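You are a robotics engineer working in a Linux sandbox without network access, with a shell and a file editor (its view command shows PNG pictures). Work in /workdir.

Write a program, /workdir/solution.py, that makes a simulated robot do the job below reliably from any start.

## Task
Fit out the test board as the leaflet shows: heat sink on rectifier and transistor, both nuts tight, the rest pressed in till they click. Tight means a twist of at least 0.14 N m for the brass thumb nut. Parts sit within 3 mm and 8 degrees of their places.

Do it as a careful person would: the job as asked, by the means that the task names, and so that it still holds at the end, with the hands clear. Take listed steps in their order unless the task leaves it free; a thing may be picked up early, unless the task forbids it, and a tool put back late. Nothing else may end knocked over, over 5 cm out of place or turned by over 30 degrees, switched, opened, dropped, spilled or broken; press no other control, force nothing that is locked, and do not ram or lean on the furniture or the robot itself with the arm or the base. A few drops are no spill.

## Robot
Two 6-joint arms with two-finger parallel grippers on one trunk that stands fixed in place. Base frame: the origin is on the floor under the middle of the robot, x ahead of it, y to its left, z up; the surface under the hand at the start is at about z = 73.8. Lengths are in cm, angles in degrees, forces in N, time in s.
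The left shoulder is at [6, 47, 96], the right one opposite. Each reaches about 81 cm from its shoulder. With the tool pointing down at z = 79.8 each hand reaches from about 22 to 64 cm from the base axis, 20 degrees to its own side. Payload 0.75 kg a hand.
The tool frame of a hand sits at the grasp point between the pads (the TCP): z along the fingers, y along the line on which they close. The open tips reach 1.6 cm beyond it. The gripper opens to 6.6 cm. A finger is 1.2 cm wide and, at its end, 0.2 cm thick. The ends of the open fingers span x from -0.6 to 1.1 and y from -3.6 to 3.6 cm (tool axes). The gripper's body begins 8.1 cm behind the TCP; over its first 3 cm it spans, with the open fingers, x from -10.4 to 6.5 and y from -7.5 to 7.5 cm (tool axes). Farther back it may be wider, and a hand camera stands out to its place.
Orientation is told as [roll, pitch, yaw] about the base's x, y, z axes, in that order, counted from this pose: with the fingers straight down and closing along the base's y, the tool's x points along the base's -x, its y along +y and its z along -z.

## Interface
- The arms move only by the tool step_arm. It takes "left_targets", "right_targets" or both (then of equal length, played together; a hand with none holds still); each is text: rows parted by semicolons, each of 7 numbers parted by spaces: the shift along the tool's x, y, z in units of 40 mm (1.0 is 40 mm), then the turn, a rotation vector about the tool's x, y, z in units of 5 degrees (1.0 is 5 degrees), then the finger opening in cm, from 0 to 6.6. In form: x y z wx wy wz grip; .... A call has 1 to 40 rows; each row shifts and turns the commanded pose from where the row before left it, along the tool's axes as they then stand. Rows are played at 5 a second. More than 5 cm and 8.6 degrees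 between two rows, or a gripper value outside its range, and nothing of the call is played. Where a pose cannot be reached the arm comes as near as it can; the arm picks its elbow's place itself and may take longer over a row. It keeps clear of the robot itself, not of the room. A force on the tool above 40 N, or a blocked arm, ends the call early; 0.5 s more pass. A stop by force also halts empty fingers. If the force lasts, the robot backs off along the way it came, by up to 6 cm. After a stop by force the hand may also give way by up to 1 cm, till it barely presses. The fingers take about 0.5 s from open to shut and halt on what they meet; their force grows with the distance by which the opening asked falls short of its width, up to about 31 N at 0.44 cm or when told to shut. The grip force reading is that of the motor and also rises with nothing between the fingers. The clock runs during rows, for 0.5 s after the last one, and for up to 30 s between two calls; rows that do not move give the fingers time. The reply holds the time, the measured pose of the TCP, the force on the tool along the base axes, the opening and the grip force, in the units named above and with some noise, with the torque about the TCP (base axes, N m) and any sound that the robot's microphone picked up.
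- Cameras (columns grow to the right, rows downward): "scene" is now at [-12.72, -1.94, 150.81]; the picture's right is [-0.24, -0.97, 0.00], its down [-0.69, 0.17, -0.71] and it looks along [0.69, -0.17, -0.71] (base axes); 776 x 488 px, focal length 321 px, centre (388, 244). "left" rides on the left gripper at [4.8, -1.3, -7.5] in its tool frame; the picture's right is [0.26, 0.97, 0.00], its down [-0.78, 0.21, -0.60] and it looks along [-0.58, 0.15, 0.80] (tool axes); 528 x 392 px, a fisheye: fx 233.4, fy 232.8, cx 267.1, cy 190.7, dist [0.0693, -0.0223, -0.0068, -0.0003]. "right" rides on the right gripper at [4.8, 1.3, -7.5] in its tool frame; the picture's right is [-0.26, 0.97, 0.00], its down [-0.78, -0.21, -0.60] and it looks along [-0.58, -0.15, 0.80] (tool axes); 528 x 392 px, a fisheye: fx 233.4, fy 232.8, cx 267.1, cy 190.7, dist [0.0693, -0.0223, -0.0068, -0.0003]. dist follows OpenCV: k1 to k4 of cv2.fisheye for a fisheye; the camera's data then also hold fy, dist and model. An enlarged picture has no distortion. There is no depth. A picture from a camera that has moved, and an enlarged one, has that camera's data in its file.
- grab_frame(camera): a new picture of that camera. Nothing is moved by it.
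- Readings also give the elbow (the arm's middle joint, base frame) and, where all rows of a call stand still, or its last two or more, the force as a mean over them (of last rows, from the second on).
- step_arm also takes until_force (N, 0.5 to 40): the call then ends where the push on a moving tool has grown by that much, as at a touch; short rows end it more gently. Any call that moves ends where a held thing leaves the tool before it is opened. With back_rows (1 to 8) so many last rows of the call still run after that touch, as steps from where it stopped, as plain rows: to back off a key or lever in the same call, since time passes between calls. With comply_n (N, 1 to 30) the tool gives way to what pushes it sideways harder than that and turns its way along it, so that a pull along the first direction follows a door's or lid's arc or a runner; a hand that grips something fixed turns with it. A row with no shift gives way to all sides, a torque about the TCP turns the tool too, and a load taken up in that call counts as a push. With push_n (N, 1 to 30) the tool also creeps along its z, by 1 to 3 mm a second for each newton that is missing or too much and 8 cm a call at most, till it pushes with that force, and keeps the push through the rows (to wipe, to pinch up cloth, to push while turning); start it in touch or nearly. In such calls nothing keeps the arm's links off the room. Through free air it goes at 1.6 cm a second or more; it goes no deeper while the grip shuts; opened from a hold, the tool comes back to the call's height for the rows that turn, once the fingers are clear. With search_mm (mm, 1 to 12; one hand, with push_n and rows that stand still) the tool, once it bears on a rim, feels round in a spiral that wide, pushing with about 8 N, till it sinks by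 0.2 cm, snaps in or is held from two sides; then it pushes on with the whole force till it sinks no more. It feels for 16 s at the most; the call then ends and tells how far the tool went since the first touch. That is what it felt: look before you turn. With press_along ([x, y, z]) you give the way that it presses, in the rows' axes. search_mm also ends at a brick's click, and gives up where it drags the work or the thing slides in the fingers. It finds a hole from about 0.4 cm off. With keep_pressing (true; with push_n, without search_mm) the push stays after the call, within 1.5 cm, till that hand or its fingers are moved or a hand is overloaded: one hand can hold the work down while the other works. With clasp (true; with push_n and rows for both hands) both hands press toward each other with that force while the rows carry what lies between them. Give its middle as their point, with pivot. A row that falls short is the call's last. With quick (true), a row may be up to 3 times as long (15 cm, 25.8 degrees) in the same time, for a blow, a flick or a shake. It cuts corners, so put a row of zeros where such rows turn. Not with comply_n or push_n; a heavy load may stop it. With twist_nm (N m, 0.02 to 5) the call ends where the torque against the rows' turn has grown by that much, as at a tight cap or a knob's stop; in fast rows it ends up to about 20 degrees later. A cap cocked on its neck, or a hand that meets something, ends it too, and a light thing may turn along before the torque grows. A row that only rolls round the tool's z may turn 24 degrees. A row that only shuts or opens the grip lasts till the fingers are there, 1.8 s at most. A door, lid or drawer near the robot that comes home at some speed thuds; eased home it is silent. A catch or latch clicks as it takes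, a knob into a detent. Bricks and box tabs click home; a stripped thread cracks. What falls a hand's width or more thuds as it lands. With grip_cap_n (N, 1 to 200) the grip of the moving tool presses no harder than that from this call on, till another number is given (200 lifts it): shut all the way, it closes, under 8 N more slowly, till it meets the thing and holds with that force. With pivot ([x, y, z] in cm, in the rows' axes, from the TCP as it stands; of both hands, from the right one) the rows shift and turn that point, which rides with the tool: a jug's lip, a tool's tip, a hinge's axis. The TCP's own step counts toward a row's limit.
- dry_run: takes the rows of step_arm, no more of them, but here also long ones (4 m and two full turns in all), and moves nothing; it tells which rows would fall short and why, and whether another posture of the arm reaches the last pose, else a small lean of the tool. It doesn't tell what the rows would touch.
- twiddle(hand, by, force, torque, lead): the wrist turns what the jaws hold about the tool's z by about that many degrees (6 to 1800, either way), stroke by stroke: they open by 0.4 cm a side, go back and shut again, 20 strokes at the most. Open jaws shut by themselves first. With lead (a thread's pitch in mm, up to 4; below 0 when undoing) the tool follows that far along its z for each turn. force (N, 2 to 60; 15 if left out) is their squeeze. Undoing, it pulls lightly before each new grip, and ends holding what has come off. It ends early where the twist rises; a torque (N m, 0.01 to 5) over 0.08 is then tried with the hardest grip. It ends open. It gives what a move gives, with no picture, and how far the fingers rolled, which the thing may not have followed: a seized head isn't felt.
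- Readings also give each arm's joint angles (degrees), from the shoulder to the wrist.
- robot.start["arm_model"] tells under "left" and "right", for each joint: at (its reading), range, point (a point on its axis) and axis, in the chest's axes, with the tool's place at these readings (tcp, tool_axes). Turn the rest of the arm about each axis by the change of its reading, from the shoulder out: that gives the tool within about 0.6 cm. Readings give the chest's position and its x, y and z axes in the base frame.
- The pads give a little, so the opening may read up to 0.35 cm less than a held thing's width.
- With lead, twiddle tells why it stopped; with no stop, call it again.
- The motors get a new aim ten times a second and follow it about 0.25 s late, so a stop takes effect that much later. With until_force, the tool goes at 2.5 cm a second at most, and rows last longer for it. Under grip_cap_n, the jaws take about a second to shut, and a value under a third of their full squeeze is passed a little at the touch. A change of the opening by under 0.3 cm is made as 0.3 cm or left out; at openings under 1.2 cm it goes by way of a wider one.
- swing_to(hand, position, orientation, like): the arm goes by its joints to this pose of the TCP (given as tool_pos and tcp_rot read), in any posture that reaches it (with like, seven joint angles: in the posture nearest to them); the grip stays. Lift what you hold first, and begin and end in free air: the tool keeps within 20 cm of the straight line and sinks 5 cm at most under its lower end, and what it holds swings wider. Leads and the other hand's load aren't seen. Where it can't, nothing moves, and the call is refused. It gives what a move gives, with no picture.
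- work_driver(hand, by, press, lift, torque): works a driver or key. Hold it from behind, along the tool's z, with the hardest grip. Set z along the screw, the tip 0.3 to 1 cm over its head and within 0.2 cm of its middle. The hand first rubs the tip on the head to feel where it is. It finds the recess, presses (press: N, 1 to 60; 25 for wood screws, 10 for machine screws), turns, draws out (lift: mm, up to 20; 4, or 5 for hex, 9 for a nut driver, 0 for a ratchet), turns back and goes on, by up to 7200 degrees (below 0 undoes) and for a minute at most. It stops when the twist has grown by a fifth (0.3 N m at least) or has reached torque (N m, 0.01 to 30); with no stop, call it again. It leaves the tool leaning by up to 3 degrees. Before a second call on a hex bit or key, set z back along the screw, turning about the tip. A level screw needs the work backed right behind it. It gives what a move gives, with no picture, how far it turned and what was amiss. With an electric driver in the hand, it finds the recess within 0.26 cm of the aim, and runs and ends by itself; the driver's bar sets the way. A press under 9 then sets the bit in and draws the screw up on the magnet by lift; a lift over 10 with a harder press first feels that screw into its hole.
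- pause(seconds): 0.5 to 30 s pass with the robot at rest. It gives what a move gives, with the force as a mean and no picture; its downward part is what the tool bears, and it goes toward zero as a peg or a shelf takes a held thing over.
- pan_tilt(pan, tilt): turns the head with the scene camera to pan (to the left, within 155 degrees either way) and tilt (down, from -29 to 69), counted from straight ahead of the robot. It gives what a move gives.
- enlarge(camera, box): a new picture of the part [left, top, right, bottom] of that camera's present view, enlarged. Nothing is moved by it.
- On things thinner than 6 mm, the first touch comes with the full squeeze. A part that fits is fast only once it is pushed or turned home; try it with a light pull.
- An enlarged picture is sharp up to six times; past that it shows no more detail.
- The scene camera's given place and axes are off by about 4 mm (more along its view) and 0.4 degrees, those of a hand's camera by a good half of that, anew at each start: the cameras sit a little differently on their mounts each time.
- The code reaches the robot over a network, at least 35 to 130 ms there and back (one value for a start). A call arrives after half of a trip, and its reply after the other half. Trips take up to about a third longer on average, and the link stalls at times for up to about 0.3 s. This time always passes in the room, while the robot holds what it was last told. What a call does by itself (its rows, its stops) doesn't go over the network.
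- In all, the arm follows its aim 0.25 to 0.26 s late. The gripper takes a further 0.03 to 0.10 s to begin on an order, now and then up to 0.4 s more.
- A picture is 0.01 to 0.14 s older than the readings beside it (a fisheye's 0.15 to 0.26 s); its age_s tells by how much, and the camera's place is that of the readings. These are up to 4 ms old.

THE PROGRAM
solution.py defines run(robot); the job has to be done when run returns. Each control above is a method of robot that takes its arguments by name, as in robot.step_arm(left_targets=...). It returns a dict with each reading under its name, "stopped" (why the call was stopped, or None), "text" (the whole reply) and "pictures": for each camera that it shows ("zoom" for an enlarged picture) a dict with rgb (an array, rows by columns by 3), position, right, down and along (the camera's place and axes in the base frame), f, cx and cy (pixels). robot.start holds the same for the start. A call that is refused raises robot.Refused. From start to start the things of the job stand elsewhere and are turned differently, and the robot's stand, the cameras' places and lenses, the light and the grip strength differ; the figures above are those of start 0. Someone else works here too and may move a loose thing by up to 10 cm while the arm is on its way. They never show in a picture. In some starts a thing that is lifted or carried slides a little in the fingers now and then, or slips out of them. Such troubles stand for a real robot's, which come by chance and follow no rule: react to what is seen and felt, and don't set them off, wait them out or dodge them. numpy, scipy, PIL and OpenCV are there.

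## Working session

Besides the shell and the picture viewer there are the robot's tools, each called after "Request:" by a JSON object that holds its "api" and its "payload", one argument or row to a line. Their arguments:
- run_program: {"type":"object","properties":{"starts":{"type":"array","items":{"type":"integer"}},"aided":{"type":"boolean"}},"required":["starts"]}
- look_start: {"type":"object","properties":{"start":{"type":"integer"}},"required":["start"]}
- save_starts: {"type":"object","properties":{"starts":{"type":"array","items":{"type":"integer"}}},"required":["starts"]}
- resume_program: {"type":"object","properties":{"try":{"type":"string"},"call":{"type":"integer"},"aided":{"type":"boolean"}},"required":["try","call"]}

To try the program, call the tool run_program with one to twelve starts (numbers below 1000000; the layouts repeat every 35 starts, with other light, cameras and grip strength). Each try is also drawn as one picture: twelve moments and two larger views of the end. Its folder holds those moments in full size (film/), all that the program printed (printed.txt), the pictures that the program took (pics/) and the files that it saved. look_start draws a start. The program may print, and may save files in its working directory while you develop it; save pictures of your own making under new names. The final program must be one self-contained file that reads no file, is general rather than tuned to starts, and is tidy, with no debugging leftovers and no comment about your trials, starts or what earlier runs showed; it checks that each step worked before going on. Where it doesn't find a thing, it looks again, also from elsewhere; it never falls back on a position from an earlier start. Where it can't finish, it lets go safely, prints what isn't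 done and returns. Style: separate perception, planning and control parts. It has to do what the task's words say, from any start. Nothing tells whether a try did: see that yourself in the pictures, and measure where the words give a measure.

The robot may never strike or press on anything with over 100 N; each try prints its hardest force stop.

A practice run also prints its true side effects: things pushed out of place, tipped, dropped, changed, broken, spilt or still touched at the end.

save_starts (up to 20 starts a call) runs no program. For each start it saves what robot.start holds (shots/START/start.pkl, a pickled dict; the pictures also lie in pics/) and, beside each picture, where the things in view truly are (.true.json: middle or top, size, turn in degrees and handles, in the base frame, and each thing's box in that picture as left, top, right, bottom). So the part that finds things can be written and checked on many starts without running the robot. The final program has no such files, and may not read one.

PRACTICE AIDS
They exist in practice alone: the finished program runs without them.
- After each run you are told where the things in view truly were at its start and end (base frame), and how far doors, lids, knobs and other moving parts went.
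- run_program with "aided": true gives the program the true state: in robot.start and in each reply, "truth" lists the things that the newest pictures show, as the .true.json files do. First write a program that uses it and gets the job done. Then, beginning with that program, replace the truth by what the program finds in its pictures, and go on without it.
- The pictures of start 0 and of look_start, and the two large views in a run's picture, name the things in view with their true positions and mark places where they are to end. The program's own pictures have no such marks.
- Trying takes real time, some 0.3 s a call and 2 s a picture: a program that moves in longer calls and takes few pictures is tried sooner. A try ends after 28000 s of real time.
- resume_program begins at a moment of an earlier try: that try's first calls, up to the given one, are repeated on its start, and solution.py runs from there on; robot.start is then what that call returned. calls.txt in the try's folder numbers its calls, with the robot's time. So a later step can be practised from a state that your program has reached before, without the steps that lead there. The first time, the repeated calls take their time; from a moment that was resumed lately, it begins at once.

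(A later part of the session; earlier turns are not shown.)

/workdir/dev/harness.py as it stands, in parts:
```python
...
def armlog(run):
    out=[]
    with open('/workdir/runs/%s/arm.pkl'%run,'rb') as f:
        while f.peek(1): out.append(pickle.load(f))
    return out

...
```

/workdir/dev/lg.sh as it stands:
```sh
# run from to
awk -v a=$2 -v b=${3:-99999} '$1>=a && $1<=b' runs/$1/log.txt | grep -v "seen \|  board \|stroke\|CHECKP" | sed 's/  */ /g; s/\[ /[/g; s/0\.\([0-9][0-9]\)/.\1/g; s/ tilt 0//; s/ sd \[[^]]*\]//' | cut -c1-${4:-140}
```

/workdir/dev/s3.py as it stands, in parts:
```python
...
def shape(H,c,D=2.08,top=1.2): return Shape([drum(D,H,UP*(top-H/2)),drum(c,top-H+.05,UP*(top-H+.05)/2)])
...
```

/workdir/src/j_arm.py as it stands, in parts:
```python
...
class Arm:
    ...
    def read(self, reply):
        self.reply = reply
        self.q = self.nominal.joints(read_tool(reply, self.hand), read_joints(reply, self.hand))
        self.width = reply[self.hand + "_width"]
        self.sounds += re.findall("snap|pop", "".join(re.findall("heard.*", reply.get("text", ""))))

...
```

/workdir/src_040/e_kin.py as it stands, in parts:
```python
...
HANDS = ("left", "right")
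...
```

```bash
cd /workdir; bash dev/lg.sh 041_start1 106 135 190; echo; bash dev/lg.sh 041_start1 671 790 190 | grep -v "in place? \(rect\|trans\|heat\)"; echo;  bash dev/lg.sh 041_start1 902 920 190
```

```text
107 examine heat sink merit .52 sup .81 sure 9.0 [-.24 .06 .26] back .00 
107 flat .77 tilt 1.4 False true [-21.00 -.10 -3.01] yaw -91
110 examine heat sink merit .50 sup .85 sure 9.0 [.09 .04 .06] back .81 
110 flat .86 tilt 1.2 False true [-21.00 -.10 -3.01] yaw -91
110 plan heat sink left final cost 3.0 w 5.0 lean 41 40 room 23 5
113 examine heat sink merit .54 sup .91 sure 9.0 [-.14 -.00 .08] back .83 
113 flat .90.7 False true [-21.00 -.10 -3.01] yaw -91 tilt 0
114 arrive [-.02 .02 .04] [-.07 .17 .03]
115 width 8.0 5.16 5.0 10.0
116 width 200.0 5.13 5.0 32.1
117 <step_arm> stopped in row 8 (left hand): the held thing left the tool; the commanded pose is now the measured one 
117 MISHAP the left arm stopped: stopped in row 8 (left hand): the held thing left the tool; the commanded pose is now the measured one ['advance', 'bring', 'lay', 'set_in', 'feel_way_in', '
122 in place? transistor 0 [.98 .88 .98 .87 .81] [.01 -.02 -.02 .15 -.06 .12] true [.00 .00 .04] yaw -90
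122 in place? rectifier 0 [.98 .93 .70 .79 .90] [.03 .03 .02 1.46 -.03 .31] true [.00 -.00 .04] yaw 180
128 survey: missing []
130 examine heat sink merit .28 sup .54 sure 9.0 [.06 .50 1.12] back .00 
130 flat .36 tilt 20.6 True true [-17.20 -1.30 -3.01] yaw -90
133 examine heat sink merit .45 sup .85 sure 9.0 [-.19 -.51 -.83] back .78 
133 flat .86 tilt 1.1 True true [-17.20 -1.30 -3.01] yaw -90
133 plan heat sink left final cost 3.0 w 5.0 lean 41 40 room 19 5

672 examine black capacitor merit .83 sup .95 sure 1.0 [.06 .05 .06] back .00 .32
672 flat .95.9 False true [-14.90 -31.50 -2.26] yaw -67 tilt 90
672 plan black capacitor right stage cost 3.9 w 3.6 lean 0 0 room 28 30
674 examine black capacitor merit .85 sup .98 sure 0.6 [-.17 .10 .03] back .96 
674 flat .98.5 False true [-14.90 -31.50 -2.26] yaw -67 tilt 90
677 arrive [.19 .16 .04] [.09 -.25 .18]
678 width 8.0 3.54 3.6 8.1
679 width 200.0 3.48 3.6 31.3
681 in hand [-.02 .02 -.02 .04 .38 .02] sup .97 len 12.6
682 put down [.12 .11 .00]
686 examine black capacitor merit .58 sup .86 sure 0.7 [.07 .05 -.00] back .00 .31
686 flat .78 tilt 4.1 True true [-18.20 -12.90 -2.26] yaw 179 tilt 90
686 plan black capacitor left final cost 2.3 w 3.6 lean 42 45 room 16 11
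690 examine black capacitor merit .89 sup .99 sure 1.0 [-.21 -.24 -.08] back .80 
690 flat .99.7 True true [-18.20 -12.90 -2.26] yaw 179 tilt 90
693 arrive [-.20 -.09 -.20] [.04 .18 .04]
694 width 8.0 3.54 3.6 8.9
695 width 200.0 3.48 3.6 32.0
697 in hand [.22 -.01 .62 -.06 9.11 .18] sup .71 len 12.2
699 in hand [-.00 .03 .17 -.04 7.31 .28] sup .97 len 7.8
700 on board black capacitor [-.00 .01 -.07 -.02 .04 -.07] sup .97 len 7.7 true [-.60 .20 1.34] yaw 90 tilt 11
701 rim [.00 -.45] -> [-.12 .39] z -.76 true [-.60 .00 .54] yaw 90 tilt 18
702 rim [.00 -.45] -> [-.22 .09] z -.50 true [-.70 -.30 .74] yaw 90 tilt 17
703 rim [.00 -.45] -> [.01 .10] z -.51 true [-.50 -.30 .74] yaw 90 tilt 17
704 peck [.00 .00] -> [-.14 -.00] drop .19 [.11 -.42 -.15] true [-.60 .00 .54] yaw 90 tilt 17
705 on [-.13 -.01] drop .22 true [-.60 .00 .54] yaw 90 tilt 17
706 peck [.04 .00] -> [-.07 -.04] drop .24 [.21 -.40 -.33] true [-.50 .00 .54] yaw 90 tilt 17
707 on [-.02 -.04] drop .27 true [-.50 .00 .54] yaw 90 tilt 17
708 peck [.04 .08] -> [.10 .14] drop -.00 [.14 -.35 -.15] true [-.40 .20 .74] yaw 90 tilt 17
709 peck [.08 -.08] -> [.02 -.04] drop .26 [.39 -.53 -.30] true [-.40 .00 .54] yaw 90 tilt 17
710 on [.05 -.01] drop .30 true [-.40 .00 .44] yaw 90 tilt 17
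711 sink 9.0 [.02 -.04 .28 -.18 -.65 -.43] [] true [-.40 .00 .44] yaw 90 tilt 17
712 sink 15.0 [.06 -.06 .25 -.11 -.48 -.29] [] true [-.40 .00 .44] yaw 90 tilt 18
713 sink 21.0 [.06 -.07 .24 -.18 -.30 -.24] [] true [-.40 .00 .44] yaw 90 tilt 18
714 sink 27.0 [.14 -.11 .12 -.61 -.19 .13] [] true [-.30 .00 .44] yaw 90 tilt 21
721 in place? black capacitor 4 [.60 .59 .43 .57 .73] [-.02 -.33 .40 -22.44 -.33 1.11] true [.40 .00 -.06] yaw 91 tilt 69
728 survey: missing []
730 examine black capacitor merit .46 sup .86 sure 0.0 [-.56 .56 -.12] back .00 .27
730 flat .77 tilt 2.0 True true [.40 .00 -.06] yaw 91 tilt 69
732 examine black capacitor merit .55 sup .92 sure 0.0 [.14 -1.22 -.07] back .00 .35
732 flat .82 tilt 1.6 True true [.40 .00 -.06] yaw 91 tilt 69
735 examine black capacitor merit .51 sup .95 sure 0.0 [-.05 .63 .60] back .97 
735 flat .67 tilt 19.6 True true [.40 .00 -.06] yaw 91 tilt 69
738 examine black capacitor merit .71 sup .96 sure 0.0 [.02 -.06 -.04] back .97 
738 flat .63 tilt 20.8 True true [.40 .00 -.06] yaw 91 tilt 69
738 plan black capacitor left final cost 4.4 w 3.6 lean 56 55 room 9 10
740 examine black capacitor merit .77 sup .97 sure 0.0 [-.13 -.08 -.05] back .96 
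740 flat .47 tilt 20.2 True true [.40 .00 -.06] yaw 91 tilt 69
741 arrive [.02 -.10 -.07] [-.08 -.11 -.08]
742 width 8.0 4.2 3.6 8.4
743 MISHAP the fingers closed to 4.2 cm on the black capacitor ['advance', 'bring', 'pick']
751 survey: missing []
753 examine black capacitor merit .44 sup .84 sure 0.0 [-.57 .58 -.12] back .00 .29
753 flat .82 tilt 1.9 False true [.40 .00 -.06] yaw 91 tilt 69
755 examine black capacitor merit .54 sup .97 sure 0.0 [.14 -.55 .47] back .97 
755 flat .68 tilt 19.8 True true [.40 .00 -.06] yaw 91 tilt 69
757 examine black capacitor merit .74 sup .98 sure 1.0 [.06 .05 .04] back .97 
757 flat .85 tilt 21.4 True true [.40 .00 -.06] yaw 91 tilt 69
757 plan black capacitor left stage cost 5.4 w 3.6 lean 31 10 room 6 10
759 examine black capacitor merit .69 sup .98 sure 0.1 [-.03 .04 .11] back .98 
759 flat .72 tilt 19.5 True true [.40 .00 -.06] yaw 91 tilt 69
760 arrive [.18 -.25 .65] [-.36 -.46 .23]
760 MISHAP the fingers didn't get down around the black capacitor ['advance', 'bring', 'pick']
770 survey: missing []
772 examine black capacitor merit .44 sup .84 sure 0.0 [-.59 .56 -.12] back .00 .33
772 flat .85 tilt 1.8 False true [.40 .00 -.06] yaw 91 tilt 69
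774 examine black capacitor merit .46 sup .87 sure 0.0 [.05 -.86 .19] back .60 
774 flat .65 tilt 10.8 True true [.40 .00 -.06] yaw 91 tilt 69
777 examine black capacitor merit .71 sup .97 sure 0.0 [.04 .23 .09] back .97 
777 flat .67 tilt 19.2 True true [.40 .00 -.06] yaw 91 tilt 69
780 examine black capacitor merit .67 sup .95 sure 0.0 [.05 -.18 -.05] back .97 
780 flat .59 tilt 20.8 True true [.40 .00 -.06] yaw 91 tilt 69
780 plan black capacitor left final cost 5.3 w 3.6 lean 56 55 room 9 10
782 examine black capacitor merit .73 sup .97 sure 0.0 [-.07 -.03 -.01] back .96 
782 flat .49 tilt 20.2 True true [.40 .00 -.06] yaw 91 tilt 69
785 arrive [.10 -.10 .24] [-.04 .07 .06]
786 width 8.0 4.2 3.6 9.6
787 MISHAP the fingers closed to 4.2 cm on the black capacitor ['advance', 'bring', 'pick']

906 examine blue can merit .75 sup .91 sure 1.0 [-.27 .10 .08] back .00 
906 flat .93.0 False true [4.40 -14.60 -2.26] yaw -172 tilt 90
906 plan blue can right final cost 2.3 w 1.6 lean 45 45 room 12 12
908 examine blue can merit .64 sup .90 sure 1.0 [-.09 .12 -.02] back .89 
908 flat .91 tilt 1.1 False true [4.40 -14.60 -2.26] yaw -172 tilt 90
909 arrive [-.00 -.13 -.06] [-.22 .11 -.32]
910 width 8.0 1.53 1.6 5.3
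911 width 200.0 1.47 1.6 29.3
914 in hand [-.57 -.05 .29 -.03 -3.78 -.12] sup .94 len 5.1
916 in hand [.01 -.02 .00 .03 .22 .14] sup .90 len 5.2
917 on board blue can [-.01 .01 .01 .35 -.03 .00] sup .90 len 5.2 true [-.40 -.20 2.24] yaw 176 tilt 4
918 rim [-.12 -.43] -> [.00 -.07] z -.56 true [-.40 -.60 1.04] yaw 176 tilt 3
919 rim [-.12 -.43] -> [-.19 .16] z -.89 true [-.60 -.40 .64] yaw 176 tilt 3
920 rim [-.12 -.43] -> [.15 -.00] z -.71 true [-.30 -.50 .84] yaw 176 tilt 3
920 MISHAP the blue can doesn't come to rest where it should ['advance', 'bring', 'click', 'set_in', 'feel_way_in', 'touch_rim']
```

```bash
cd /workdir; cat dev/ovs.py; cat src/g_find.py | sed -n '/^def found_in_hand/,$p'; cat src/d_view.py; ls runs/041_start1/ov | awk -F_ '$1>=697 && $1<=700 || $1>=914'
```

```text
import sys,glob,cv2,numpy as np
S=int(sys.argv[1]); fs=[]
for a in sys.argv[2:]:
    run,r=a.split(':'); r=list(map(int,r.split('-')))
    fs+=[f for f in sorted(glob.glob('/workdir/runs/%s/ov/*.jpg'%run.replace('_','_start'))) if r[0]<=int(f.split('/')[-1][:4])<=r[-1]]
ims=[]
for f in fs:
    m=cv2.imread(f); k=S/max(m.shape[:2]); m=cv2.resize(m,None,fx=k,fy=k,interpolation=cv2.INTER_AREA); W=np.zeros((S,S,3),np.uint8); W[:m.shape[0],:m.shape[1]]=m
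    cv2.putText(W,f.split('start')[1].split('/')[0]+':'+f.split('/')[-1][:4],(3,14),0,.5,(0,255,255),2); ims.append(W)
c=min(len(ims),1400//S)
while len(ims)%c: ims.append(ims[0]*0)
cv2.imwrite('/workdir/pics/m.png',np.vstack([np.hstack(ims[i:i+c]) for i in range(0,len(ims),c)]))
def found_in_hand(view, kind, grip):
    """The fit of a held part, searched around the pose it had; the view and the poses are told in the tool's frame."""
    best = fit_shape([view], kind.shape, grip, (0.1, 0.06, 0.1, 0.4, 0.7, 0.8), (0.2, 0.12, 0.08, 0.05, 0.05), pivot=TIP)
    if best.support > 0.8:
        return best
    features = Features(view, apply(grip, kind.middle), 0.3)
    poses = turned(grip, TIP, np.eye(3)[1], range(-44, 45, 4))
    starts = best_matches(features, kind, poses, grid(0.9, 0.06, np.eye(3)[[0, 2]]), 3, 0.3)
    fits = [fit_shape([view], kind.shape, start, (0.15, 0.1, 0.15, 0.5, 2.5, 1.0), (0.2, 0.12, 0.08, 0.05, 0.05), pivot=TIP)
            for start in [grip] + [start for start, _ in starts]]

    def merit(fit):
        match = features.match(kind, fit.pose, apply(fit.pose, kind.middle)[None])[0]
        return match * fit.support * fit.length * (1.0 if fit is best else 0.75)

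    return max([best] + fits, key=merit)

# =============================================================================================
# Perception: pictures, and fitting a shape's edges to them
# =============================================================================================

def sample(image, pixels):
    """Interpolated colours at an array of (column, row) places."""
    flat = np.asarray(pixels, np.float32).reshape(-1, 2)
    count = len(flat)
    flat = np.vstack([flat, np.zeros((-count % 256 + 256 * (count == 0), 2), np.float32)]).reshape(-1, 256, 2)
    values = cv2.remap(image, flat, None, cv2.INTER_LINEAR, borderMode=cv2.BORDER_REPLICATE)
    return values.reshape(-1, *image.shape[2:])[:count].reshape(*np.shape(pixels)[:-1], *image.shape[2:])


def camera_pose(picture):
    left, _, right = np.linalg.svd(np.column_stack([picture[k] for k in ("right", "down", "along")]))
    return pose(left @ right, picture["position"])


class View:
    """A picture with its lens and the camera's pose, and the bodies known to stand in its way.

    reading is what the robot told of that pose: joint angles for a hand, the pose itself for the head.
    """

    def __init__(self, picture, camera="scene", reading=None):
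        self.image = cv2.GaussianBlur(picture["rgb"].astype(np.float32), (0, 0), 0.7)
        self.pose = camera_pose(picture)
        self.camera, self.reading = camera, self.pose if reading is None else reading
        self.focal = np.array([picture["f"], picture.get("fy", picture["f"])], float)
        self.centre = np.array([picture["cx"], picture["cy"]], float) - 0.5
        self.bend = np.array(picture["dist"], float) if picture.get("model") == "fisheye" else None
        self.size = np.array(self.image.shape[1::-1])
        self.blockers = []

    @property
    def eye(self):
        return self.pose[:3, 3]

    def within(self, frame):
        """The same view, told in another frame."""
        other, back = copy.copy(self), inverse(frame)
        other.pose = back @ self.pose
        other.blockers = [(back @ T, solids, grow) for T, solids, grow in self.blockers]
        return other

    def behind(self, bodies, point, radius):
        """The same view with those of some more bodies in its way that may hide a ball around a point.

        Each body is given by its pose, its solids and a margin.
        """
        other, ray = copy.copy(self), unit(point - self.eye)
        other.blockers, distance = list(self.blockers), norm(point - self.eye)
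        for T, solids, grow in bodies:
            offsets = apply(T, [solid.middle for solid in solids]) - self.eye
            along = np.clip(offsets @ ray, 0, distance)
            gaps = np.linalg.norm(offsets - along[:, None] * ray, axis=1) - radius * along / distance
            near = [solid for solid, gap in zip(solids, gaps) if gap < solid.reach + grow]
            other.blockers += [(T, near, grow)] if near else []
        return other

    def project(self, points):
        local = (np.asarray(points, float) - self.eye) @ self.pose[:3, :3]
        if self.bend is None:
            return self.centre + self.focal * local[..., :2] / np.maximum(local[..., 2:], 1e-3)
        off = np.maximum(np.linalg.norm(local[..., :2], axis=-1, keepdims=True), 1e-9)
        angle = np.minimum(np.arctan2(off, local[..., 2:]), 1.45)
        angle = angle * np.polyval(np.r_[self.bend[::-1], 1.0], angle ** 2)
        return self.centre + self.focal * local[..., :2] / off * angle

    def shows(self, points, border=3):
        """Which points fall inside the picture with no known body in front."""
        points = np.atleast_2d(points)
        pixels = self.project(points)
        inside = ((pixels > border) & (pixels < self.size - 1 - border)).all(1)
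        inside &= unit(points - self.eye) @ self.pose[:3, 2] > (0.2 if self.bend is None else 0.6)
        inside[inside] = self.unblocked(points[inside])
        return inside

    def unblocked(self, points):
        free = np.ones(len(points), bool)
        for T, solids, grow in self.blockers:
            back = inverse(T)
            local, eye = apply(back, points), apply(back, self.eye)
            for solid in solids:
                free[free] = ~solid.hides(local[free], eye, -grow)
        return free


class EdgeSearch:
    """Colour steps found across the edges that a shape, at a given pose, would show in a view."""

    def __init__(self, view, shape, T, reach):
        index, points, across, outline = shape.seen_from(apply(inverse(T), view.eye))
        world = apply(T, points)
        keep = view.shows(world) if len(world) else np.zeros(0, bool)
        self.view, self.index, self.points, self.outline = view, index[keep], points[keep], outline[keep]
        world, across = world[keep], across[keep] @ T[:3, :3].T
        self.pixels = view.project(world)
        along = (view.project(world + 0.01 * shape.tangents[self.index] @ T[:3, :3].T) - self.pixels) / 0.01
        outward = (view.project(world + 0.01 * across) - self.pixels) / 0.01
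        self.normals = unit(along)[:, ::-1] * [1, -1]
        self.scale = (self.normals * outward).sum(1)
        self.normals *= np.where(self.scale < 0, -1.0, 1.0)[:, None]
        self.scale = np.maximum(np.abs(self.scale), 1.0)
        self.lengths = shape.lengths[self.index] * np.linalg.norm(along, axis=1) / self.scale
        self.blur = shape.radii[self.index] * np.where(self.outline, 0.25, 0.6)
        self.stride = np.maximum(0.7, self.scale * reach / 18)
        self.offsets = np.arange(-21, 22) * self.stride[:, None]
        line = self.pixels[:, None] + self.offsets[..., None] * self.normals[:, None]
        side = unit(along)[:, None] * np.clip(0.04 * self.scale, 0.8, 3.0)[:, None, None]
        self.colours = sum(sample(view.image, line + k * side) for k in (-1, 0, 1)) / 3
        tones = np.log(self.colours + 25.0)
        steps = np.zeros_like(tones)
        steps[:, 2:-2] = (tones[:, :-4] + 2 * tones[:, 1:-3] - 2 * tones[:, 3:-1] - tones[:, 4:]) / 3
        self.strength = np.linalg.norm(steps, axis=2)
        graded = shape.graded[self.index]
        drop = np.zeros_like(self.strength)
        drop[:, 1:-1] = (self.colours[:, :-2, 0] - self.colours[:, 2:, 0]) / 160
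        self.strength[graded] = np.maximum(drop[graded], 0)

    def nearest(self, reach):
        """For each point the offset (pixels) of the likeliest step, and how clear it is (0 to 1)."""
        s = self.strength
        peak = np.zeros_like(s, bool)
        peak[:, 3:-3] = (s[:, 3:-3] >= s[:, 2:-4]) & (s[:, 3:-3] > s[:, 4:-2])
        width = np.maximum(self.scale * reach * 0.6, 1.0)[:, None]
        merit = peak * s / (s + 0.15) * np.exp(-0.5 * (self.offsets / width) ** 2)
        rows, best = np.arange(len(s)), np.clip(merit.argmax(1), 1, s.shape[1] - 2)
        a, b, c = s[rows, best - 1], s[rows, best], s[rows, best + 1]
        fraction = np.clip(0.5 * (a - c) / np.minimum(a - 2 * b + c, -1e-6), -0.5, 0.5)
        clear = (merit[rows, best] > 0) * b ** 2 / (b ** 2 + 0.06 ** 2)
        return self.offsets[rows, best] + fraction * self.stride, clear


class Fit:
    """A pose fitted to pictures: support is the share of the visible edge length that was found."""

    def __init__(self, T, prior, support=0.0, length=0.0, information=np.zeros((6, 6))):
        self.pose, self.support, self.length, self.information = T, support, length, information
        self.covariance = np.linalg.inv(prior + 0.3 * information)


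def fit_shape(views, shape, T, spread, reaches=(0.3, 0.2, 0.12, 0.08, 0.05, 0.05), expected=None, pivot=None):
    """Moves a shape till its edges lie on colour steps.

    spread holds the six standard deviations (cm, degrees) by which the pose may differ from the
    expected one, turning about a pivot; reaches are the widths searched, round by round.
    """
    expected = T if expected is None else expected
    at_pivot = np.eye(6)
    if pivot is not None:
        at_pivot[:3, 3:] = np.radians(np.cross(np.eye(3), pivot - expected[:3, 3])).T
    prior = at_pivot.T @ np.diag(1.0 / np.asarray(spread, float) ** 2) @ at_pivot
    result = Fit(T, prior)
    for reach in reaches:
        found = []
        for view in views:
            search = EdgeSearch(view, shape, T, reach)
            offset, clear = search.nearest(reach)
            found.append((search, search.pixels + offset[:, None] * search.normals, clear))
        length = sum(search.lengths.sum() for search, _, _ in found)
        if length < 0.5:
            return Fit(T, prior)
        for _ in range(3):
            information, pull, support = np.zeros((6, 6)), np.zeros(6), 0.0
            for search, targets, clear in found:
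                world = apply(T, search.points)
                pixels = search.view.project(world)
                miss = ((targets - pixels) * search.normals).sum(1) / search.scale
                slope = np.column_stack([((search.view.project(world + 0.01 * axis) - pixels) * search.normals).sum(1)
                                         for axis in np.eye(3)]) / (0.01 * search.scale[:, None])
                rows = np.hstack([slope, np.radians(np.cross(world - T[:3, 3], slope))])
                noise = np.hypot(np.maximum(0.012, 0.35 / search.scale), search.blur)
                trust = clear * search.lengths / (1 + (miss / np.maximum(reach / 3, 1.5 * noise)) ** 2) ** 2
                information += rows.T @ (rows * (trust / noise ** 2)[:, None])
                pull += rows.T @ (trust / noise ** 2 * miss)
                support += (clear * search.lengths * (np.abs(miss) < np.maximum(0.045, 3 * noise))).sum()
            T = nudged(T, np.linalg.solve(information + prior, pull + prior @ difference(expected, T)))
        result = Fit(T, prior, support / length, length, information)
    return result

0697_60.jpg
0699_61.jpg
0700_62.jpg
0914_103.jpg
0916_104.jpg
0917_105.jpg
```

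```bash
cd /workdir; python3 dev/ovs.py 460 041_1:697-700 041_1:914-917
```

```text
(no output)
```

View /workdir/pics/m.png

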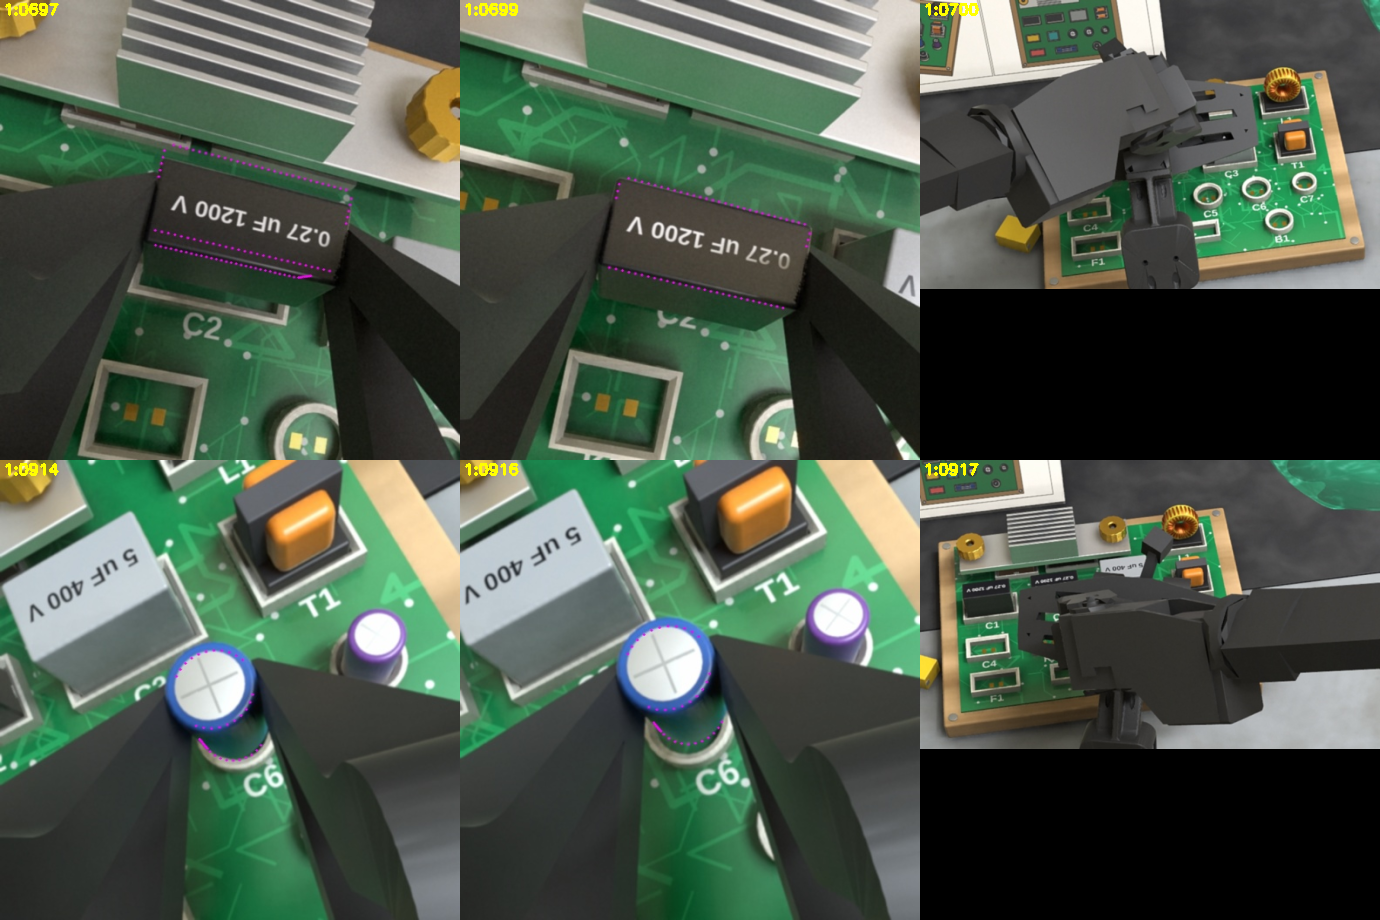

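```bash
cd /workdir; bash dev/lg.sh 041_start5 488 515 190| grep -v "in place? \(rect\|trans\|heat\)\|on board\|board part"; echo; bash dev/lg.sh 041_start5 807 860 190 | grep -v "in place? \(rect\|trans\|heat\)\|board part"; grep -h "in hand" runs/041_start5/log.txt | cut -c1-90 | awk '{print}' | head -60
```

```text
489 examine transformer merit .48 sup .80 sure 9.0 [-.05 -.01 -.02] back .00 
489 flat .92 tilt 2.4 False true [-11.10 -36.50 -2.06] yaw -2
491 examine transformer merit .55 sup .92 sure 9.0 [-.08 .07 -.10] back .92 
491 flat .92 tilt 1.4 False true [-11.10 -36.50 -2.06] yaw -2
491 plan transformer right final cost 1.5 w 2.4 lean 0 0 room 19 19
493 examine transformer merit .56 sup .91 sure 9.0 [.04 .05 -.09] back .92 
493 flat .91 tilt 1.0 False true [-11.10 -36.50 -2.06] yaw -2
494 arrive [-.32 .08 -.35] [.09 .44 .03]
494 MISHAP the fingers didn't get down around the transformer ['advance', 'bring', 'pick']
503 survey: missing []
505 examine transformer merit .45 sup .82 sure 9.0 [.01 .02 -.05] back .00 
505 flat .91 tilt 2.9 False true [-11.10 -36.50 -2.06] yaw -3
507 examine transformer merit .54 sup .92 sure 9.0 [-.10 .01 -.13] back .92 
507 flat .92 tilt 1.2 False true [-11.10 -36.50 -2.06] yaw -3
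507 plan transformer right final cost 1.5 w 2.4 lean 0 0 room 19 19
510 examine transformer merit .70 sup .95 sure 9.0 [.16 .08 -.00] back .92 
510 flat .94 tilt 1.2 False true [-11.10 -36.50 -2.06] yaw -3
512 arrive [.13 -.01 .06] [-.03 -.31 .22]
513 width 8.0 2.35 2.4 8.0
514 width 200.0 2.28 2.4 32.0

808 examine fuse carrier merit .87 sup .98 sure 1.0 [.17 -.10 -.19] back .00 
808 flat .98.7 False true [-8.70 -51.60 -2.36] yaw -121 tilt 90
808 plan fuse carrier right stage cost 4.7 w 3.0 lean 0 0 room 11 27
810 examine fuse carrier merit .62 sup .97 sure 0.7 [.06 .03 .02] back .98 
810 flat .97.5 False true [-8.70 -51.60 -2.36] yaw -121 tilt 90
811 arrive [-.43 -.26 -.30] [-.25 1.07 -.45]
811 MISHAP the fingers didn't get down around the fuse carrier ['advance', 'bring', 'pick']
820 survey: missing []
822 examine fuse carrier merit .68 sup .97 sure 1.0 [-.11 .15 -.11] back .00 
822 flat .98 tilt 1.6 False true [-8.80 -51.60 -2.36] yaw -121 tilt 90
822 plan fuse carrier right stage cost 4.5 w 3.0 lean 5 5 room 17 29
825 examine fuse carrier merit .90 sup .97 sure 0.7 [-.03 -.10 -.03] back .98 
825 flat .97 tilt 1.7 False true [-8.80 -51.60 -2.36] yaw -121 tilt 90
827 arrive [.40 .02 .29] [.06 -.84 .20]
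827 MISHAP the fingers didn't get down around the fuse carrier ['advance', 'bring', 'pick']
835 survey: missing []
837 examine fuse carrier merit .68 sup .97 sure 1.0 [-.02 .17 -.11] back .00 
837 flat .98 tilt 1.4 False true [-8.80 -51.60 -2.36] yaw -121 tilt 90
837 plan fuse carrier right stage cost 5.0 w 3.0 lean 25 25 room 40 10
839 examine fuse carrier merit .49 sup .98 sure 0.0 [-.11 -.13 -.06] back .98 
839 flat .98.5 False true [-8.80 -51.60 -2.36] yaw -121 tilt 90
840 arrive [.02 -.02 -.11] [.08 -.23 -.04]
841 width 8.0 2.95 3.0 7.7
842 width 200.0 2.88 3.0 32.2
844 in hand [-.00 -.00 .01 .02 .00 -.21] sup .98 len 6.1
845 put down [.03 .19 .05]
849 examine fuse carrier merit .93 sup .98 sure 0.0 [-.01 .09 -.01] back .00 
849 flat .98.4 False true [-1.80 -17.90 -2.06] yaw 180 tilt 90
849 plan fuse carrier left final cost 2.5 w 3.0 lean 45 45 room 10 31
853 examine fuse carrier merit .83 sup .99 sure 1.0 [.00 .00 -.13] back .98 
853 flat .99.7 False true [-1.80 -17.90 -2.06] yaw 180 tilt 90
856 arrive [-.12 .06 -.07] [-.31 -.16 -.28]
857 width 8.0 2.95 3.0 8.0
858 width 200.0 2.9 3.0 31.0
860 in hand [-.15 -.01 -.06 .01 -.27 .03] sup .96 len 9.3
59 in hand [-0.04  0.00 -0.02  0.05  0.07 -0.42] sup 0.99 len 7.2
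61 in hand [-0.04 -0.01 -0.03  0.04  0.08 -0.41] sup 0.99 len 7.2
81 in hand [ 0.01 -0.01 -0.07  0.02 -0.08 -0.14] sup 0.99 len 7.4
83 in hand [ 0.01 -0.01 -0.05  0.02 -0.05 -0.11] sup 0.99 len 7.4
106 in hand [-0.03  0.01  0.03 -0.64 -0.26 -0.34] sup 0.92 len 113.8
108 in hand [-0.01  0.00  0.01 -0.68 -0.09 -0.37] sup 0.93 len 114.0
129 in hand [-0.11 -0.05  0.02 -0.02  0.08  0.00] sup 0.98 len 6.4
131 in hand [-0.10 -0.05  0.02 -0.02  0.08 -0.01] sup 0.98 len 6.4
154 in hand [-0.03 -0.00  0.01  0.01 -0.02  0.00] sup 0.98 len 5.0
156 in hand [-0.04  0.00  0.03 -0.00  0.02 -0.02] sup 0.98 len 5.0
475 in hand [ 0.06  0.02 -0.05 -0.02 -0.03  0.35] sup 0.97 len 17.9
477 in hand [ 0.06  0.01 -0.05 -0.02 -0.00  0.35] sup 0.96 len 17.9
516 in hand [-0.01 -0.03  0.05  0.03 -0.14 -0.10] sup 0.95 len 19.5
518 in hand [ 0.00 -0.03  0.05  0.03  0.01 -0.17] sup 0.95 len 19.1
536 in hand [ 0.08 -0.01  0.04 -0.01 -0.06 -0.03] sup 0.97 len 13.9
538 in hand [ 0.08 -0.01  0.06 -0.02 -0.47 -0.22] sup 0.98 len 14.0
558 in hand [ 0.05  0.00 -0.08  0.03 -0.13 -0.17] sup 0.97 len 12.5
560 in hand [ 0.01 -0.01 -0.05  0.02 -0.13 -0.05] sup 0.96 len 12.4
572 in hand [ 0.01 -0.02 -0.04  0.03 -0.12 -0.01] sup 0.97 len 12.4
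594 in hand [-0.03 -0.01 -0.02  0.02 -0.32 -0.28] sup 0.97 len 12.2
596 in hand [-0.03 -0.01 -0.03  0.03 -0.38 -0.25] sup 0.98 len 12.2
617 in hand [-0.05  0.00 -0.04 -0.04 -0.05 -0.21] sup 0.99 len 3.9
619 in hand [-0.05 -0.00 -0.04 -0.02 -0.07 -0.10] sup 0.98 len 3.9
643 in hand [ 0.01 -0.02 -0.02  0.03 -0.04  0.11] sup 0.97 len 5.5
645 in hand [ 0.00 -0.01 -0.04 -0.01 -0.19 -0.03] sup 0.97 len 5.5
665 in hand [-0.04 -0.00 -0.07  0.01 -0.13  0.04] sup 0.94 len 6.0
667 in hand [-0.05  0.00 -0.08 -0.03 -0.29 -0.12] sup 0.98 len 6.0
691 in hand [-0.05 -0.01  0.02 -0.02 -0.20 -0.00] sup 0.94 len 6.5
693 in hand [ 0.00 -0.02 -0.03 -0.02  0.19 -0.01] sup 0.92 len 6.6
714 in hand [ 0.02 -0.03  0.02  0.03 -0.03 -0.04] sup 0.99 len 6.9
716 in hand [ 0.02 -0.04 -0.01  0.05 -0.00 -0.26] sup 0.99 len 6.9
739 in hand [ 0.06 -0.01 -0.01 -0.02  0.16 -0.01] sup 0.96 len 4.3
741 in hand [ 0.08  0.00 -0.01 -0.03  0.17 -0.01] sup 0.95 len 4.3
765 in hand [ 0.01 -0.01 -0.04  0.02 -0.46 -0.03] sup 0.97 len 17.8
781 in hand [-0.21 -0.02  0.03  0.09  0.13 -0.80] sup 0.92 len 19.3
797 in hand [-0.05 -0.01 -0.07 -0.07 -0.14  0.03] sup 0.77 len 30.1
799 in hand [-0.06 -0.01 -0.05 -0.03 -0.31 -0.14] sup 0.70 len 29.9
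844 in hand [-0.00 -0.00  0.01  0.02  0.00 -0.21] sup 0.98 len 6.1
860 in hand [-0.15 -0.01 -0.06  0.01 -0.27  0.03] sup 0.96 len 9.3
862 in hand [-0.16 -0.00 -0.06  0.02 -0.13 -0.09] sup 0.98 len 9.4
```

```bash
cd /workdir; cat > /tmp/a1.py <<'EOF'
exec(open('/workdir/dev/lib.py').read())
L=armlog('041_start5')
for r in L:
    if r['n'] in (492,493,494,509,511,512,809,811,823,824,826,827) and r['path'] is not None:
        p=r['path'][0]; print(r['n'],r['by'],len(p),'q0',r['q0'],'\n   goal',p[-1],'move',p[-1]-r['q0'],'last',p[-1]-p[max(-3,-len(p))],'\n   miss',r['q']-p[-1],'cmd-goal',r['cmd'][-1]-p[-1],'lead',r['cmd'][-2]-p[-1],'w',r['w'],'bias',r['bias'])
EOF
python3 /tmp/a1.py
```

```text
492 follow 8 q0 [ -9.34  17.21 121.25  23.53  56.16 127.04] 
   goal [  2.32  10.68 137.44   4.91  32.08  93.75] move [ 11.66  -6.53  16.19 -18.63 -24.09 -33.29] last [ 2.20 -1.23  3.05 -3.51 -4.53 -6.27] 
   miss [ 0.01 -0.09 -0.25  0.02 -0.05 -0.22] cmd-goal [ 0.03 -0.82 -0.30 -0.17  0.13  0.18] lead [ 0.27 -1.59  0.10 -0.29 -0.00 -0.11] w [ 0.00  4.06  1.82  0.06 -0.01 -0.00] bias [ 0.03 -0.00  0.08 -0.05 -0.06 -0.05]
494 follow 6 q0 [  2.33  10.59 137.19   4.93  32.03  93.53] 
   goal [  2.51  15.58 137.59   4.81  27.06  94.60] move [ 0.18  4.99  0.40 -0.12 -4.97  1.06] last [ 0.00  1.94  0.06  0.02 -2.00 -0.03] 
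   miss [ 0.11  0.58  0.32  0.28 -0.46 -0.17] cmd-goal [ 0.03 -0.77 -0.08 -0.19  0.15  0.36] lead [ 0.26  0.00  0.32 -0.06  0.01  0.05] w [ 0.00  4.24  1.48  0.05 -0.02 -0.00] bias [-0.15 -0.01 -0.00 -0.06  0.22 -0.20]
509 follow 38 q0 [ -9.25  17.11 121.13  23.53  56.04 127.23] 
   goal [  3.52  10.96 137.41   4.93  31.82 -84.60] move [  12.76   -6.15   16.28  -18.60  -24.22 -211.83] last [ 0.09 -0.04  0.12 -0.13 -0.17 -1.52] 
   miss [ 0.11 -0.42  0.19 -0.08 -0.20  0.30] cmd-goal [ 0.01 -0.72 -0.27  0.06  0.02  0.01] lead [ 0.23 -1.49  0.13 -0.06 -0.11 -0.29] w [ 0.00  4.08  1.85 -0.09  0.02  0.00] bias [ 0.00  0.00  0.02  0.00 -0.02 -0.00]
511 follow 6 q0 [  3.62  10.54 137.60   4.84  31.61 -84.30] 
   goal [  3.74  15.61 137.30   4.46  27.39 -83.80] move [ 0.12  5.06 -0.30 -0.39 -4.22  0.50] last [ 0.00  1.93  0.06  0.00 -1.99 -0.00] 
   miss [-0.01  0.51 -0.01 -0.24  0.12  0.08] cmd-goal [-0.07 -0.46 -0.38  0.12  0.18 -0.22] lead [ 0.14  0.31  0.01 -0.00  0.05  0.08] w [ 0.00  4.32  1.56 -0.07  0.00  0.00] bias [-0.03 -0.02 -0.08  0.03  0.28  0.09]
512 follow 1 q0 [  3.74  16.11 137.29   4.21  27.51 -83.72] 
   goal [  3.74  15.61 137.30   4.46  27.39 -83.80] move [ 0.01 -0.51  0.01  0.24 -0.12 -0.08] last [0.00 0.00 0.00 0.00 0.00 0.00] 
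   miss [ 0.00 -0.11 -0.02 -0.12 -0.17 -0.11] cmd-goal [-0.07 -0.68 -0.39  0.23  0.13 -0.25] lead [-0.07 -1.45 -0.39  0.35 -0.00 -0.55] w [ 0.00  4.31  1.60 -0.07  0.01  0.00] bias [0.07 0.00 0.03 0.09 0.01 0.03]
809 follow 22 q0 [-11.16  11.90 131.97  24.24  51.02 153.24] 
   goal [  5.96   7.80 147.64   4.44  24.75  36.78] move [  17.12   -4.10   15.68  -19.80  -26.27 -116.45] last [ 0.38 -0.09  0.35 -0.44 -0.58 -2.59] 
   miss [ 0.11 -0.21 -0.05  0.46 -0.14 -0.36] cmd-goal [-0.01 -0.57 -0.25 -0.02 -0.03 -0.00] lead [ 0.23 -1.34  0.15 -0.14 -0.16 -0.30] w [0.00 3.50 1.56 0.03 0.12 0.00] bias [ 0.01 -0.00  0.00  0.00  0.01 -0.01]
811 follow 6 q0 [  6.07   7.59 147.59   4.90  24.61  36.42] 
   goal [  6.01  13.27 147.56   4.46  19.39  36.63] move [-0.06  5.68 -0.03 -0.44 -5.21  0.21] last [ 0.00  2.21 -0.02  0.00 -2.19 -0.00] 
   miss [-0.39  0.73  0.08 -0.35  0.28  0.39] cmd-goal [-0.08 -0.45 -0.17 -0.43  0.08  0.35] lead [-0.31  0.33  0.22 -0.56 -0.06  0.65] w [0.00 3.74 1.18 0.02 0.10 0.00] bias [-0.10 -0.09 -0.07 -0.16  0.29 -0.04]
824 follow 38 q0 [ 33.82  -2.82 154.98 -31.50  35.82  63.84] 
   goal [   4.20    8.94  145.54   10.57   29.88 -150.74] move [ -29.62   11.76   -9.44   42.07   -5.94 -214.58] last [-0.21  0.08 -0.07  0.30 -0.04 -1.54] 
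   miss [-0.13  0.52 -0.12  0.26  0.21 -0.13] cmd-goal [ 0.01 -0.56 -0.20  0.07  0.08 -0.01] lead [-0.21  0.21 -0.60  0.19 -0.05 -0.31] w [ 0.00  3.43  1.30 -0.06 -0.19 -0.00] bias [ 0.01  0.01  0.00  0.01 -0.02 -0.00]
826 follow 6 q0 [   4.08    9.46  145.42   10.83   30.09 -150.87] 
   goal [   4.01   14.29  145.68   11.85   24.46 -152.25] move [-0.07  4.83  0.25  1.02 -5.63 -1.38] last [ 0.00  2.12 -0.03  0.55 -2.08 -0.61] 
   miss [ 0.03  0.16  0.21 -0.42 -0.17  0.04] cmd-goal [ 0.10 -0.96 -0.05 -0.13 -0.10  0.09] lead [-0.11 -0.20  0.35 -0.01 -0.22 -0.21] w [ 0.00  3.61  1.00 -0.05 -0.18 -0.00] bias [ 0.10  0.01  0.12 -0.07 -0.45  0.15]
827 follow 1 q0 [   4.04   14.45  145.89   11.43   24.29 -152.21] 
   goal [   4.01   14.29  145.68   11.85   24.46 -152.25] move [-0.03 -0.16 -0.21  0.42  0.17 -0.04] last [0.00 0.00 0.00 0.00 0.00 0.00] 
   miss [-0.02 -0.65 -0.17 -0.09 -0.01 -0.14] cmd-goal [ 0.09 -1.03 -0.15  0.05 -0.02  0.08] lead [-0.12 -1.78 -0.55  0.18  0.10 -0.23] w [ 0.00  3.61  1.08 -0.05 -0.17 -0.00] bias [ 0.18  0.04  0.17  0.02 -0.53 -0.01]
```

```bash
cd /workdir; cat > /tmp/a2.py <<'EOF'
exec(open('/workdir/dev/lib.py').read())
runs=[os.path.basename(d) for d in sorted(glob.glob('/workdir/runs/04*'))]
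for j in (0,1,2):
  print('joint',j); ALL=[]
  for run in runs:
    try: L=armlog(run)
    except Exception: continue
    for h in HANDS:
        R=[]
        for r in L:
            if r['by']!='follow' or r['path'] is None or r['hand']!=h: continue
            p=r['path'][0]; mv=p[-1,j]-(p[-4,j] if len(p)>3 else r['q0'][j])
            way=np.sign(r['cmd'][-2,j]-r['cmd'][-1,j])
            if abs(mv)<0.8 or way!=np.sign(mv): continue
            R.append((way,r['w'][j],abs(p[-1,j]-(p[-2,j] if len(p)>1 else r['q0'][j])),r['q'][j]-r['cmd'][-2,j]))
        R=np.array(R)
        if len(R)<25: continue
        ALL.append(R)
        A=np.c_[-R[:,0],R[:,1]]; x=np.linalg.lstsq(A,R[:,3],rcond=None)[0]
        A2=np.c_[-R[:,0],-R[:,0]*abs(R[:,1]),R[:,1],np.ones(len(R))]; y=np.linalg.lstsq(A2,R[:,3],rcond=None)[0]
        print(' ',run,h[0],len(R),x,'%.2f'%np.std(A@x-R[:,3]),'|',y,'%.2f'%np.std(A2@y-R[:,3]),'w %.1f-%.1f'%(R[:,1].min(),R[:,1].max()))
  R=np.vstack(ALL); A2=np.c_[-R[:,0],-R[:,0]*abs(R[:,1]),R[:,1],np.ones(len(R)),R[:,0]*np.minimum(R[:,2],2)]; y=np.linalg.lstsq(A2,R[:,3],rcond=None)[0]; print('all',np.array2string(y,precision=3),np.std(A2@y-R[:,3]))
EOF
python3 /tmp/a2.py
```

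```text
joint 0
  040_start0 l 33 [0.06 0.00] 0.41 | [-0.02  0.00  0.00 -0.40] 0.40 w 0.0-0.0
  040_start0 r 75 [1.69 0.00] 8.37 | [1.12 0.00 0.00 0.70] 8.36 w 0.0-0.0
  040_start1 l 28 [0.17 0.00] 0.43 | [ 0.04  0.00  0.00 -0.58] 0.42 w 0.0-0.0
  040_start1 r 52 [0.19 0.00] 0.19 | [ 0.24  0.00  0.00 -0.06] 0.19 w 0.0-0.0
  040_start10 l 29 [0.06 0.00] 0.37 | [ 0.04  0.00  0.00 -0.18] 0.37 w 0.0-0.0
  040_start10 r 52 [0.42 0.00] 0.25 | [0.41 0.00 0.00 0.12] 0.25 w 0.0-0.0
  040_start3 l 89 [0.61 0.00] 0.99 | [1.14 0.00 0.00 1.14] 0.87 w 0.0-0.0
  040_start3 r 30 [0.16 0.00] 0.26 | [ 0.16  0.00  0.00 -0.01] 0.26 w 0.0-0.0
  040_start5 l 32 [0.21 0.00] 0.19 | [ 0.23  0.00  0.00 -0.14] 0.19 w 0.0-0.0
  040_start5 r 42 [0.34 0.00] 0.32 | [0.31 0.00 0.00 0.08] 0.32 w 0.0-0.0
  040_start7 l 27 [-0.37  0.00] 0.88 | [-0.34  0.00  0.00 -0.82] 0.88 w 0.0-0.0
  041_start1 l 77 [0.34 0.00] 0.81 | [0.36 0.00 0.00 0.09] 0.81 w 0.0-0.0
  041_start1 r 71 [0.35 0.00] 0.20 | [0.33 0.00 0.00 0.03] 0.20 w 0.0-0.0
  041_start5 l 31 [0.30 0.00] 0.20 | [ 0.30  0.00  0.00 -0.01] 0.20 w 0.0-0.0
  041_start5 r 70 [0.26 0.00] 0.18 | [ 0.27  0.00  0.00 -0.01] 0.18 w 0.0-0.0
all [0.658 0.000 0.000 0.159 0.773] 2.7735495425822663
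joint 1
  040_start0 l 92 [1.02 0.02] 1.14 | [-1.84  0.35 -0.22  2.31] 1.01 w 2.3-9.6
  040_start0 r 100 [5.99 0.80] 10.66 | [ 2.32  0.47  0.96 -0.87] 10.63 w 2.4-9.7
  040_start1 l 71 [0.79 0.11] 0.37 | [-0.61  0.17  0.00  1.02] 0.29 w 2.4-9.5
  040_start1 r 78 [0.51 0.13] 0.41 | [ 0.91 -0.05  0.15 -0.22] 0.40 w 2.4-9.6
  040_start10 l 77 [0.53 0.10] 0.40 | [0.09 0.05 0.03 0.58] 0.39 w 2.3-9.4
  040_start10 r 127 [0.80 0.19] 0.66 | [ 0.62  0.03  0.24 -0.37] 0.64 w 2.1-9.4
  040_start3 l 201 [0.86 0.24] 0.94 | [ 0.49  0.06  0.35 -0.78] 0.90 w 2.3-9.6
  040_start3 r 59 [0.61 0.12] 0.27 | [ 0.32  0.06  0.19 -0.39] 0.17 w 2.4-9.4
  040_start5 l 68 [0.72 0.17] 0.38 | [-0.33  0.15  0.08  0.77] 0.28 w 2.4-9.2
  040_start5 r 98 [0.77 0.16] 0.38 | [ 0.77  0.01  0.22 -0.41] 0.36 w 2.3-9.4
  040_start7 l 81 [0.47 0.06] 0.64 | [-0.39  0.14 -0.02  0.60] 0.58 w 0.4-8.7
  040_start7 r 47 [0.77 0.15] 0.25 | [0.14 0.09 0.11 0.33] 0.20 w 2.4-9.4
  041_start1 l 131 [0.74 0.14] 0.70 | [ 0.49  0.04  0.16 -0.14] 0.69 w 2.4-9.4
  041_start1 r 105 [0.69 0.16] 0.42 | [ 0.47  0.04  0.20 -0.20] 0.41 w 2.4-9.5
  041_start5 l 85 [0.70 0.16] 0.24 | [0.22 0.07 0.17 0.02] 0.18 w 2.4-9.2
  041_start5 r 128 [0.74 0.16] 0.27 | [0.20 0.08 0.13 0.27] 0.20 w 2.3-9.2
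  041_start8 r 61 [0.66 0.15] 0.35 | [ 0.12  0.07  0.16 -0.08] 0.30 w 2.4-9.7
all [ 0.285  0.112  0.231 -0.196  0.031] 2.975461743313522
joint 2
  040_start0 l 53 [1.76 0.55] 1.75 | [-10.59   3.58   3.36  -9.82] 1.50 w 2.4-3.6
  040_start0 r 83 [ 7.24 -2.39] 14.33 | [ 30.22  -6.75   3.68 -20.50] 14.20 w 2.4-3.8
  040_start1 l 61 [0.66 0.44] 0.81 | [ 0.77 -0.02  1.64 -4.27] 0.77 w 2.9-3.7
  040_start1 r 57 [0.25 0.15] 0.74 | [ 1.92 -0.46 -0.29  1.62] 0.73 w 2.5-3.7
  040_start10 l 48 [0.57 0.32] 0.83 | [ 1.25 -0.20 -0.27  1.98] 0.81 w 2.2-3.6
  040_start10 r 60 [ 0.44 -0.09] 0.76 | [ 0.38  0.02  0.03 -0.36] 0.76 w 1.4-3.6
  040_start3 l 162 [ 0.30 -0.35] 1.89 | [ 3.74 -1.01  0.09 -1.47] 1.85 w 2.3-3.8
  040_start3 r 30 [0.39 0.24] 0.34 | [ 0.71 -0.10  0.10  0.46] 0.34 w 2.3-3.8
  040_start5 l 39 [0.56 0.27] 0.61 | [ 0.71 -0.05  0.16  0.35] 0.61 w 2.0-3.6
  040_start5 r 63 [ 0.31 -0.07] 0.84 | [ 1.23 -0.28 -0.19  0.41] 0.83 w 1.6-3.6
  040_start7 l 30 [1.23 0.58] 1.50 | [ 0.03  0.41  0.99 -1.23] 1.48 w 1.9-3.7
  040_start7 r 25 [0.58 0.16] 0.28 | [-0.21  0.24  0.15  0.05] 0.27 w 2.1-3.8
  041_start1 l 84 [0.36 0.13] 0.43 | [ 0.53 -0.05 -0.15  1.01] 0.42 w 1.9-3.7
  041_start1 r 73 [0.22 0.11] 0.71 | [ 0.67 -0.12 -0.11  0.77] 0.71 w 2.3-3.7
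  041_start5 l 40 [0.40 0.15] 0.28 | [ 0.53 -0.04  0.21 -0.20] 0.28 w 2.0-3.6
  041_start5 r 71 [0.48 0.17] 0.38 | [ 0.06  0.14  0.20 -0.13] 0.38 w 1.5-3.6
  041_start8 r 39 [0.20 0.20] 0.46 | [ 0.61 -0.11  0.34 -0.52] 0.46 w 3.0-3.8
all [ 2.457 -0.483 -0.292  0.896  0.056] 4.792480743773216
```

```bash
cd /workdir; cat > /tmp/a2.py <<'EOF'
exec(open('/workdir/dev/lib.py').read())
from scipy.optimize import least_squares
runs=[os.path.basename(d) for d in sorted(glob.glob('/workdir/runs/04*'))]
Ls={}
for run in runs:
    try: Ls[run]=armlog(run)
    except Exception: pass
def rob(A,b):
    x=least_squares(lambda x:A@x-b,np.zeros(A.shape[1]),loss='cauchy',f_scale=.15).x; return np.array2string(x,precision=3)+' mad %.3f'%np.median(abs(A@x-b))
for j in range(6):
    R=[]
    for run,L in Ls.items():
        for r in L:
            if r['by']!='follow' or r['path'] is None: continue
            p=r['path'][0]; mv=p[-1,j]-(p[-3,j] if len(p)>2 else r['q0'][j])
            way=np.sign(r['cmd'][-2,j]-r['cmd'][-1,j])
            if abs(mv)<0.5 or way!=np.sign(mv) or p[-1,2]<45: continue
            R.append((way,r['w'][j],abs(p[-1,j]-(p[-2,j] if len(p)>1 else r['q0'][j])),r['q'][j]-r['cmd'][-2,j],r['w'][1],r['hand']=='left'))
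    R=np.array(R); way,w,v,y,w1,left=R.T
    print(j,len(R),'base',rob(np.c_[-way,w],y),'| load',rob(np.c_[-way,-way*abs(w),w],y),'| speed',rob(np.c_[-way,-way*abs(w),w,way*np.minimum(v,2)],y),'| w1',rob(np.c_[-way,-way*w1,w,w*0+1],y))
EOF
python3 /tmp/a2.py
```

```text
0 550 base [0.269 0.000] mad 0.140 | load [0.269 0.000 0.000] mad 0.140 | speed [0.304 0.000 0.000 0.094] mad 0.142 | w1 [ 0.342 -0.010 -0.016 -0.025] mad 0.136
1 1311 base [0.692 0.148] mad 0.232 | load [0.291 0.066 0.162] mad 0.194 | speed [ 0.276  0.066  0.163 -0.043] mad 0.194 | w1 [0.194 0.078 0.144 0.140] mad 0.195
2 697 base [0.462 0.167] mad 0.383 | load [ 0.488 -0.008  0.166] mad 0.386 | speed [ 0.497 -0.023  0.165 -0.086] mad 0.400 | w1 [0.281 0.031 0.107 0.134] mad 0.389
3 710 base [0.142 0.731] mad 0.276 | load [0.117 0.244 0.613] mad 0.277 | speed [ 0.112  0.235  0.608 -0.013] mad 0.278 | w1 [ 0.171 -0.005  0.760  0.027] mad 0.273
4 1052 base [0.162 0.376] mad 0.291 | load [0.145 0.084 0.368] mad 0.292 | speed [0.173 0.088 0.355 0.051] mad 0.286 | w1 [ 0.192 -0.003  0.426 -0.029] mad 0.288
5 1106 base [0.370 0.095] mad 0.372 | load [ 0.362  0.534 -0.067] mad 0.373 | speed [ 0.287  0.623 -0.189 -0.089] mad 0.367 | w1 [ 0.297  0.010  0.379 -0.066] mad 0.368
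```

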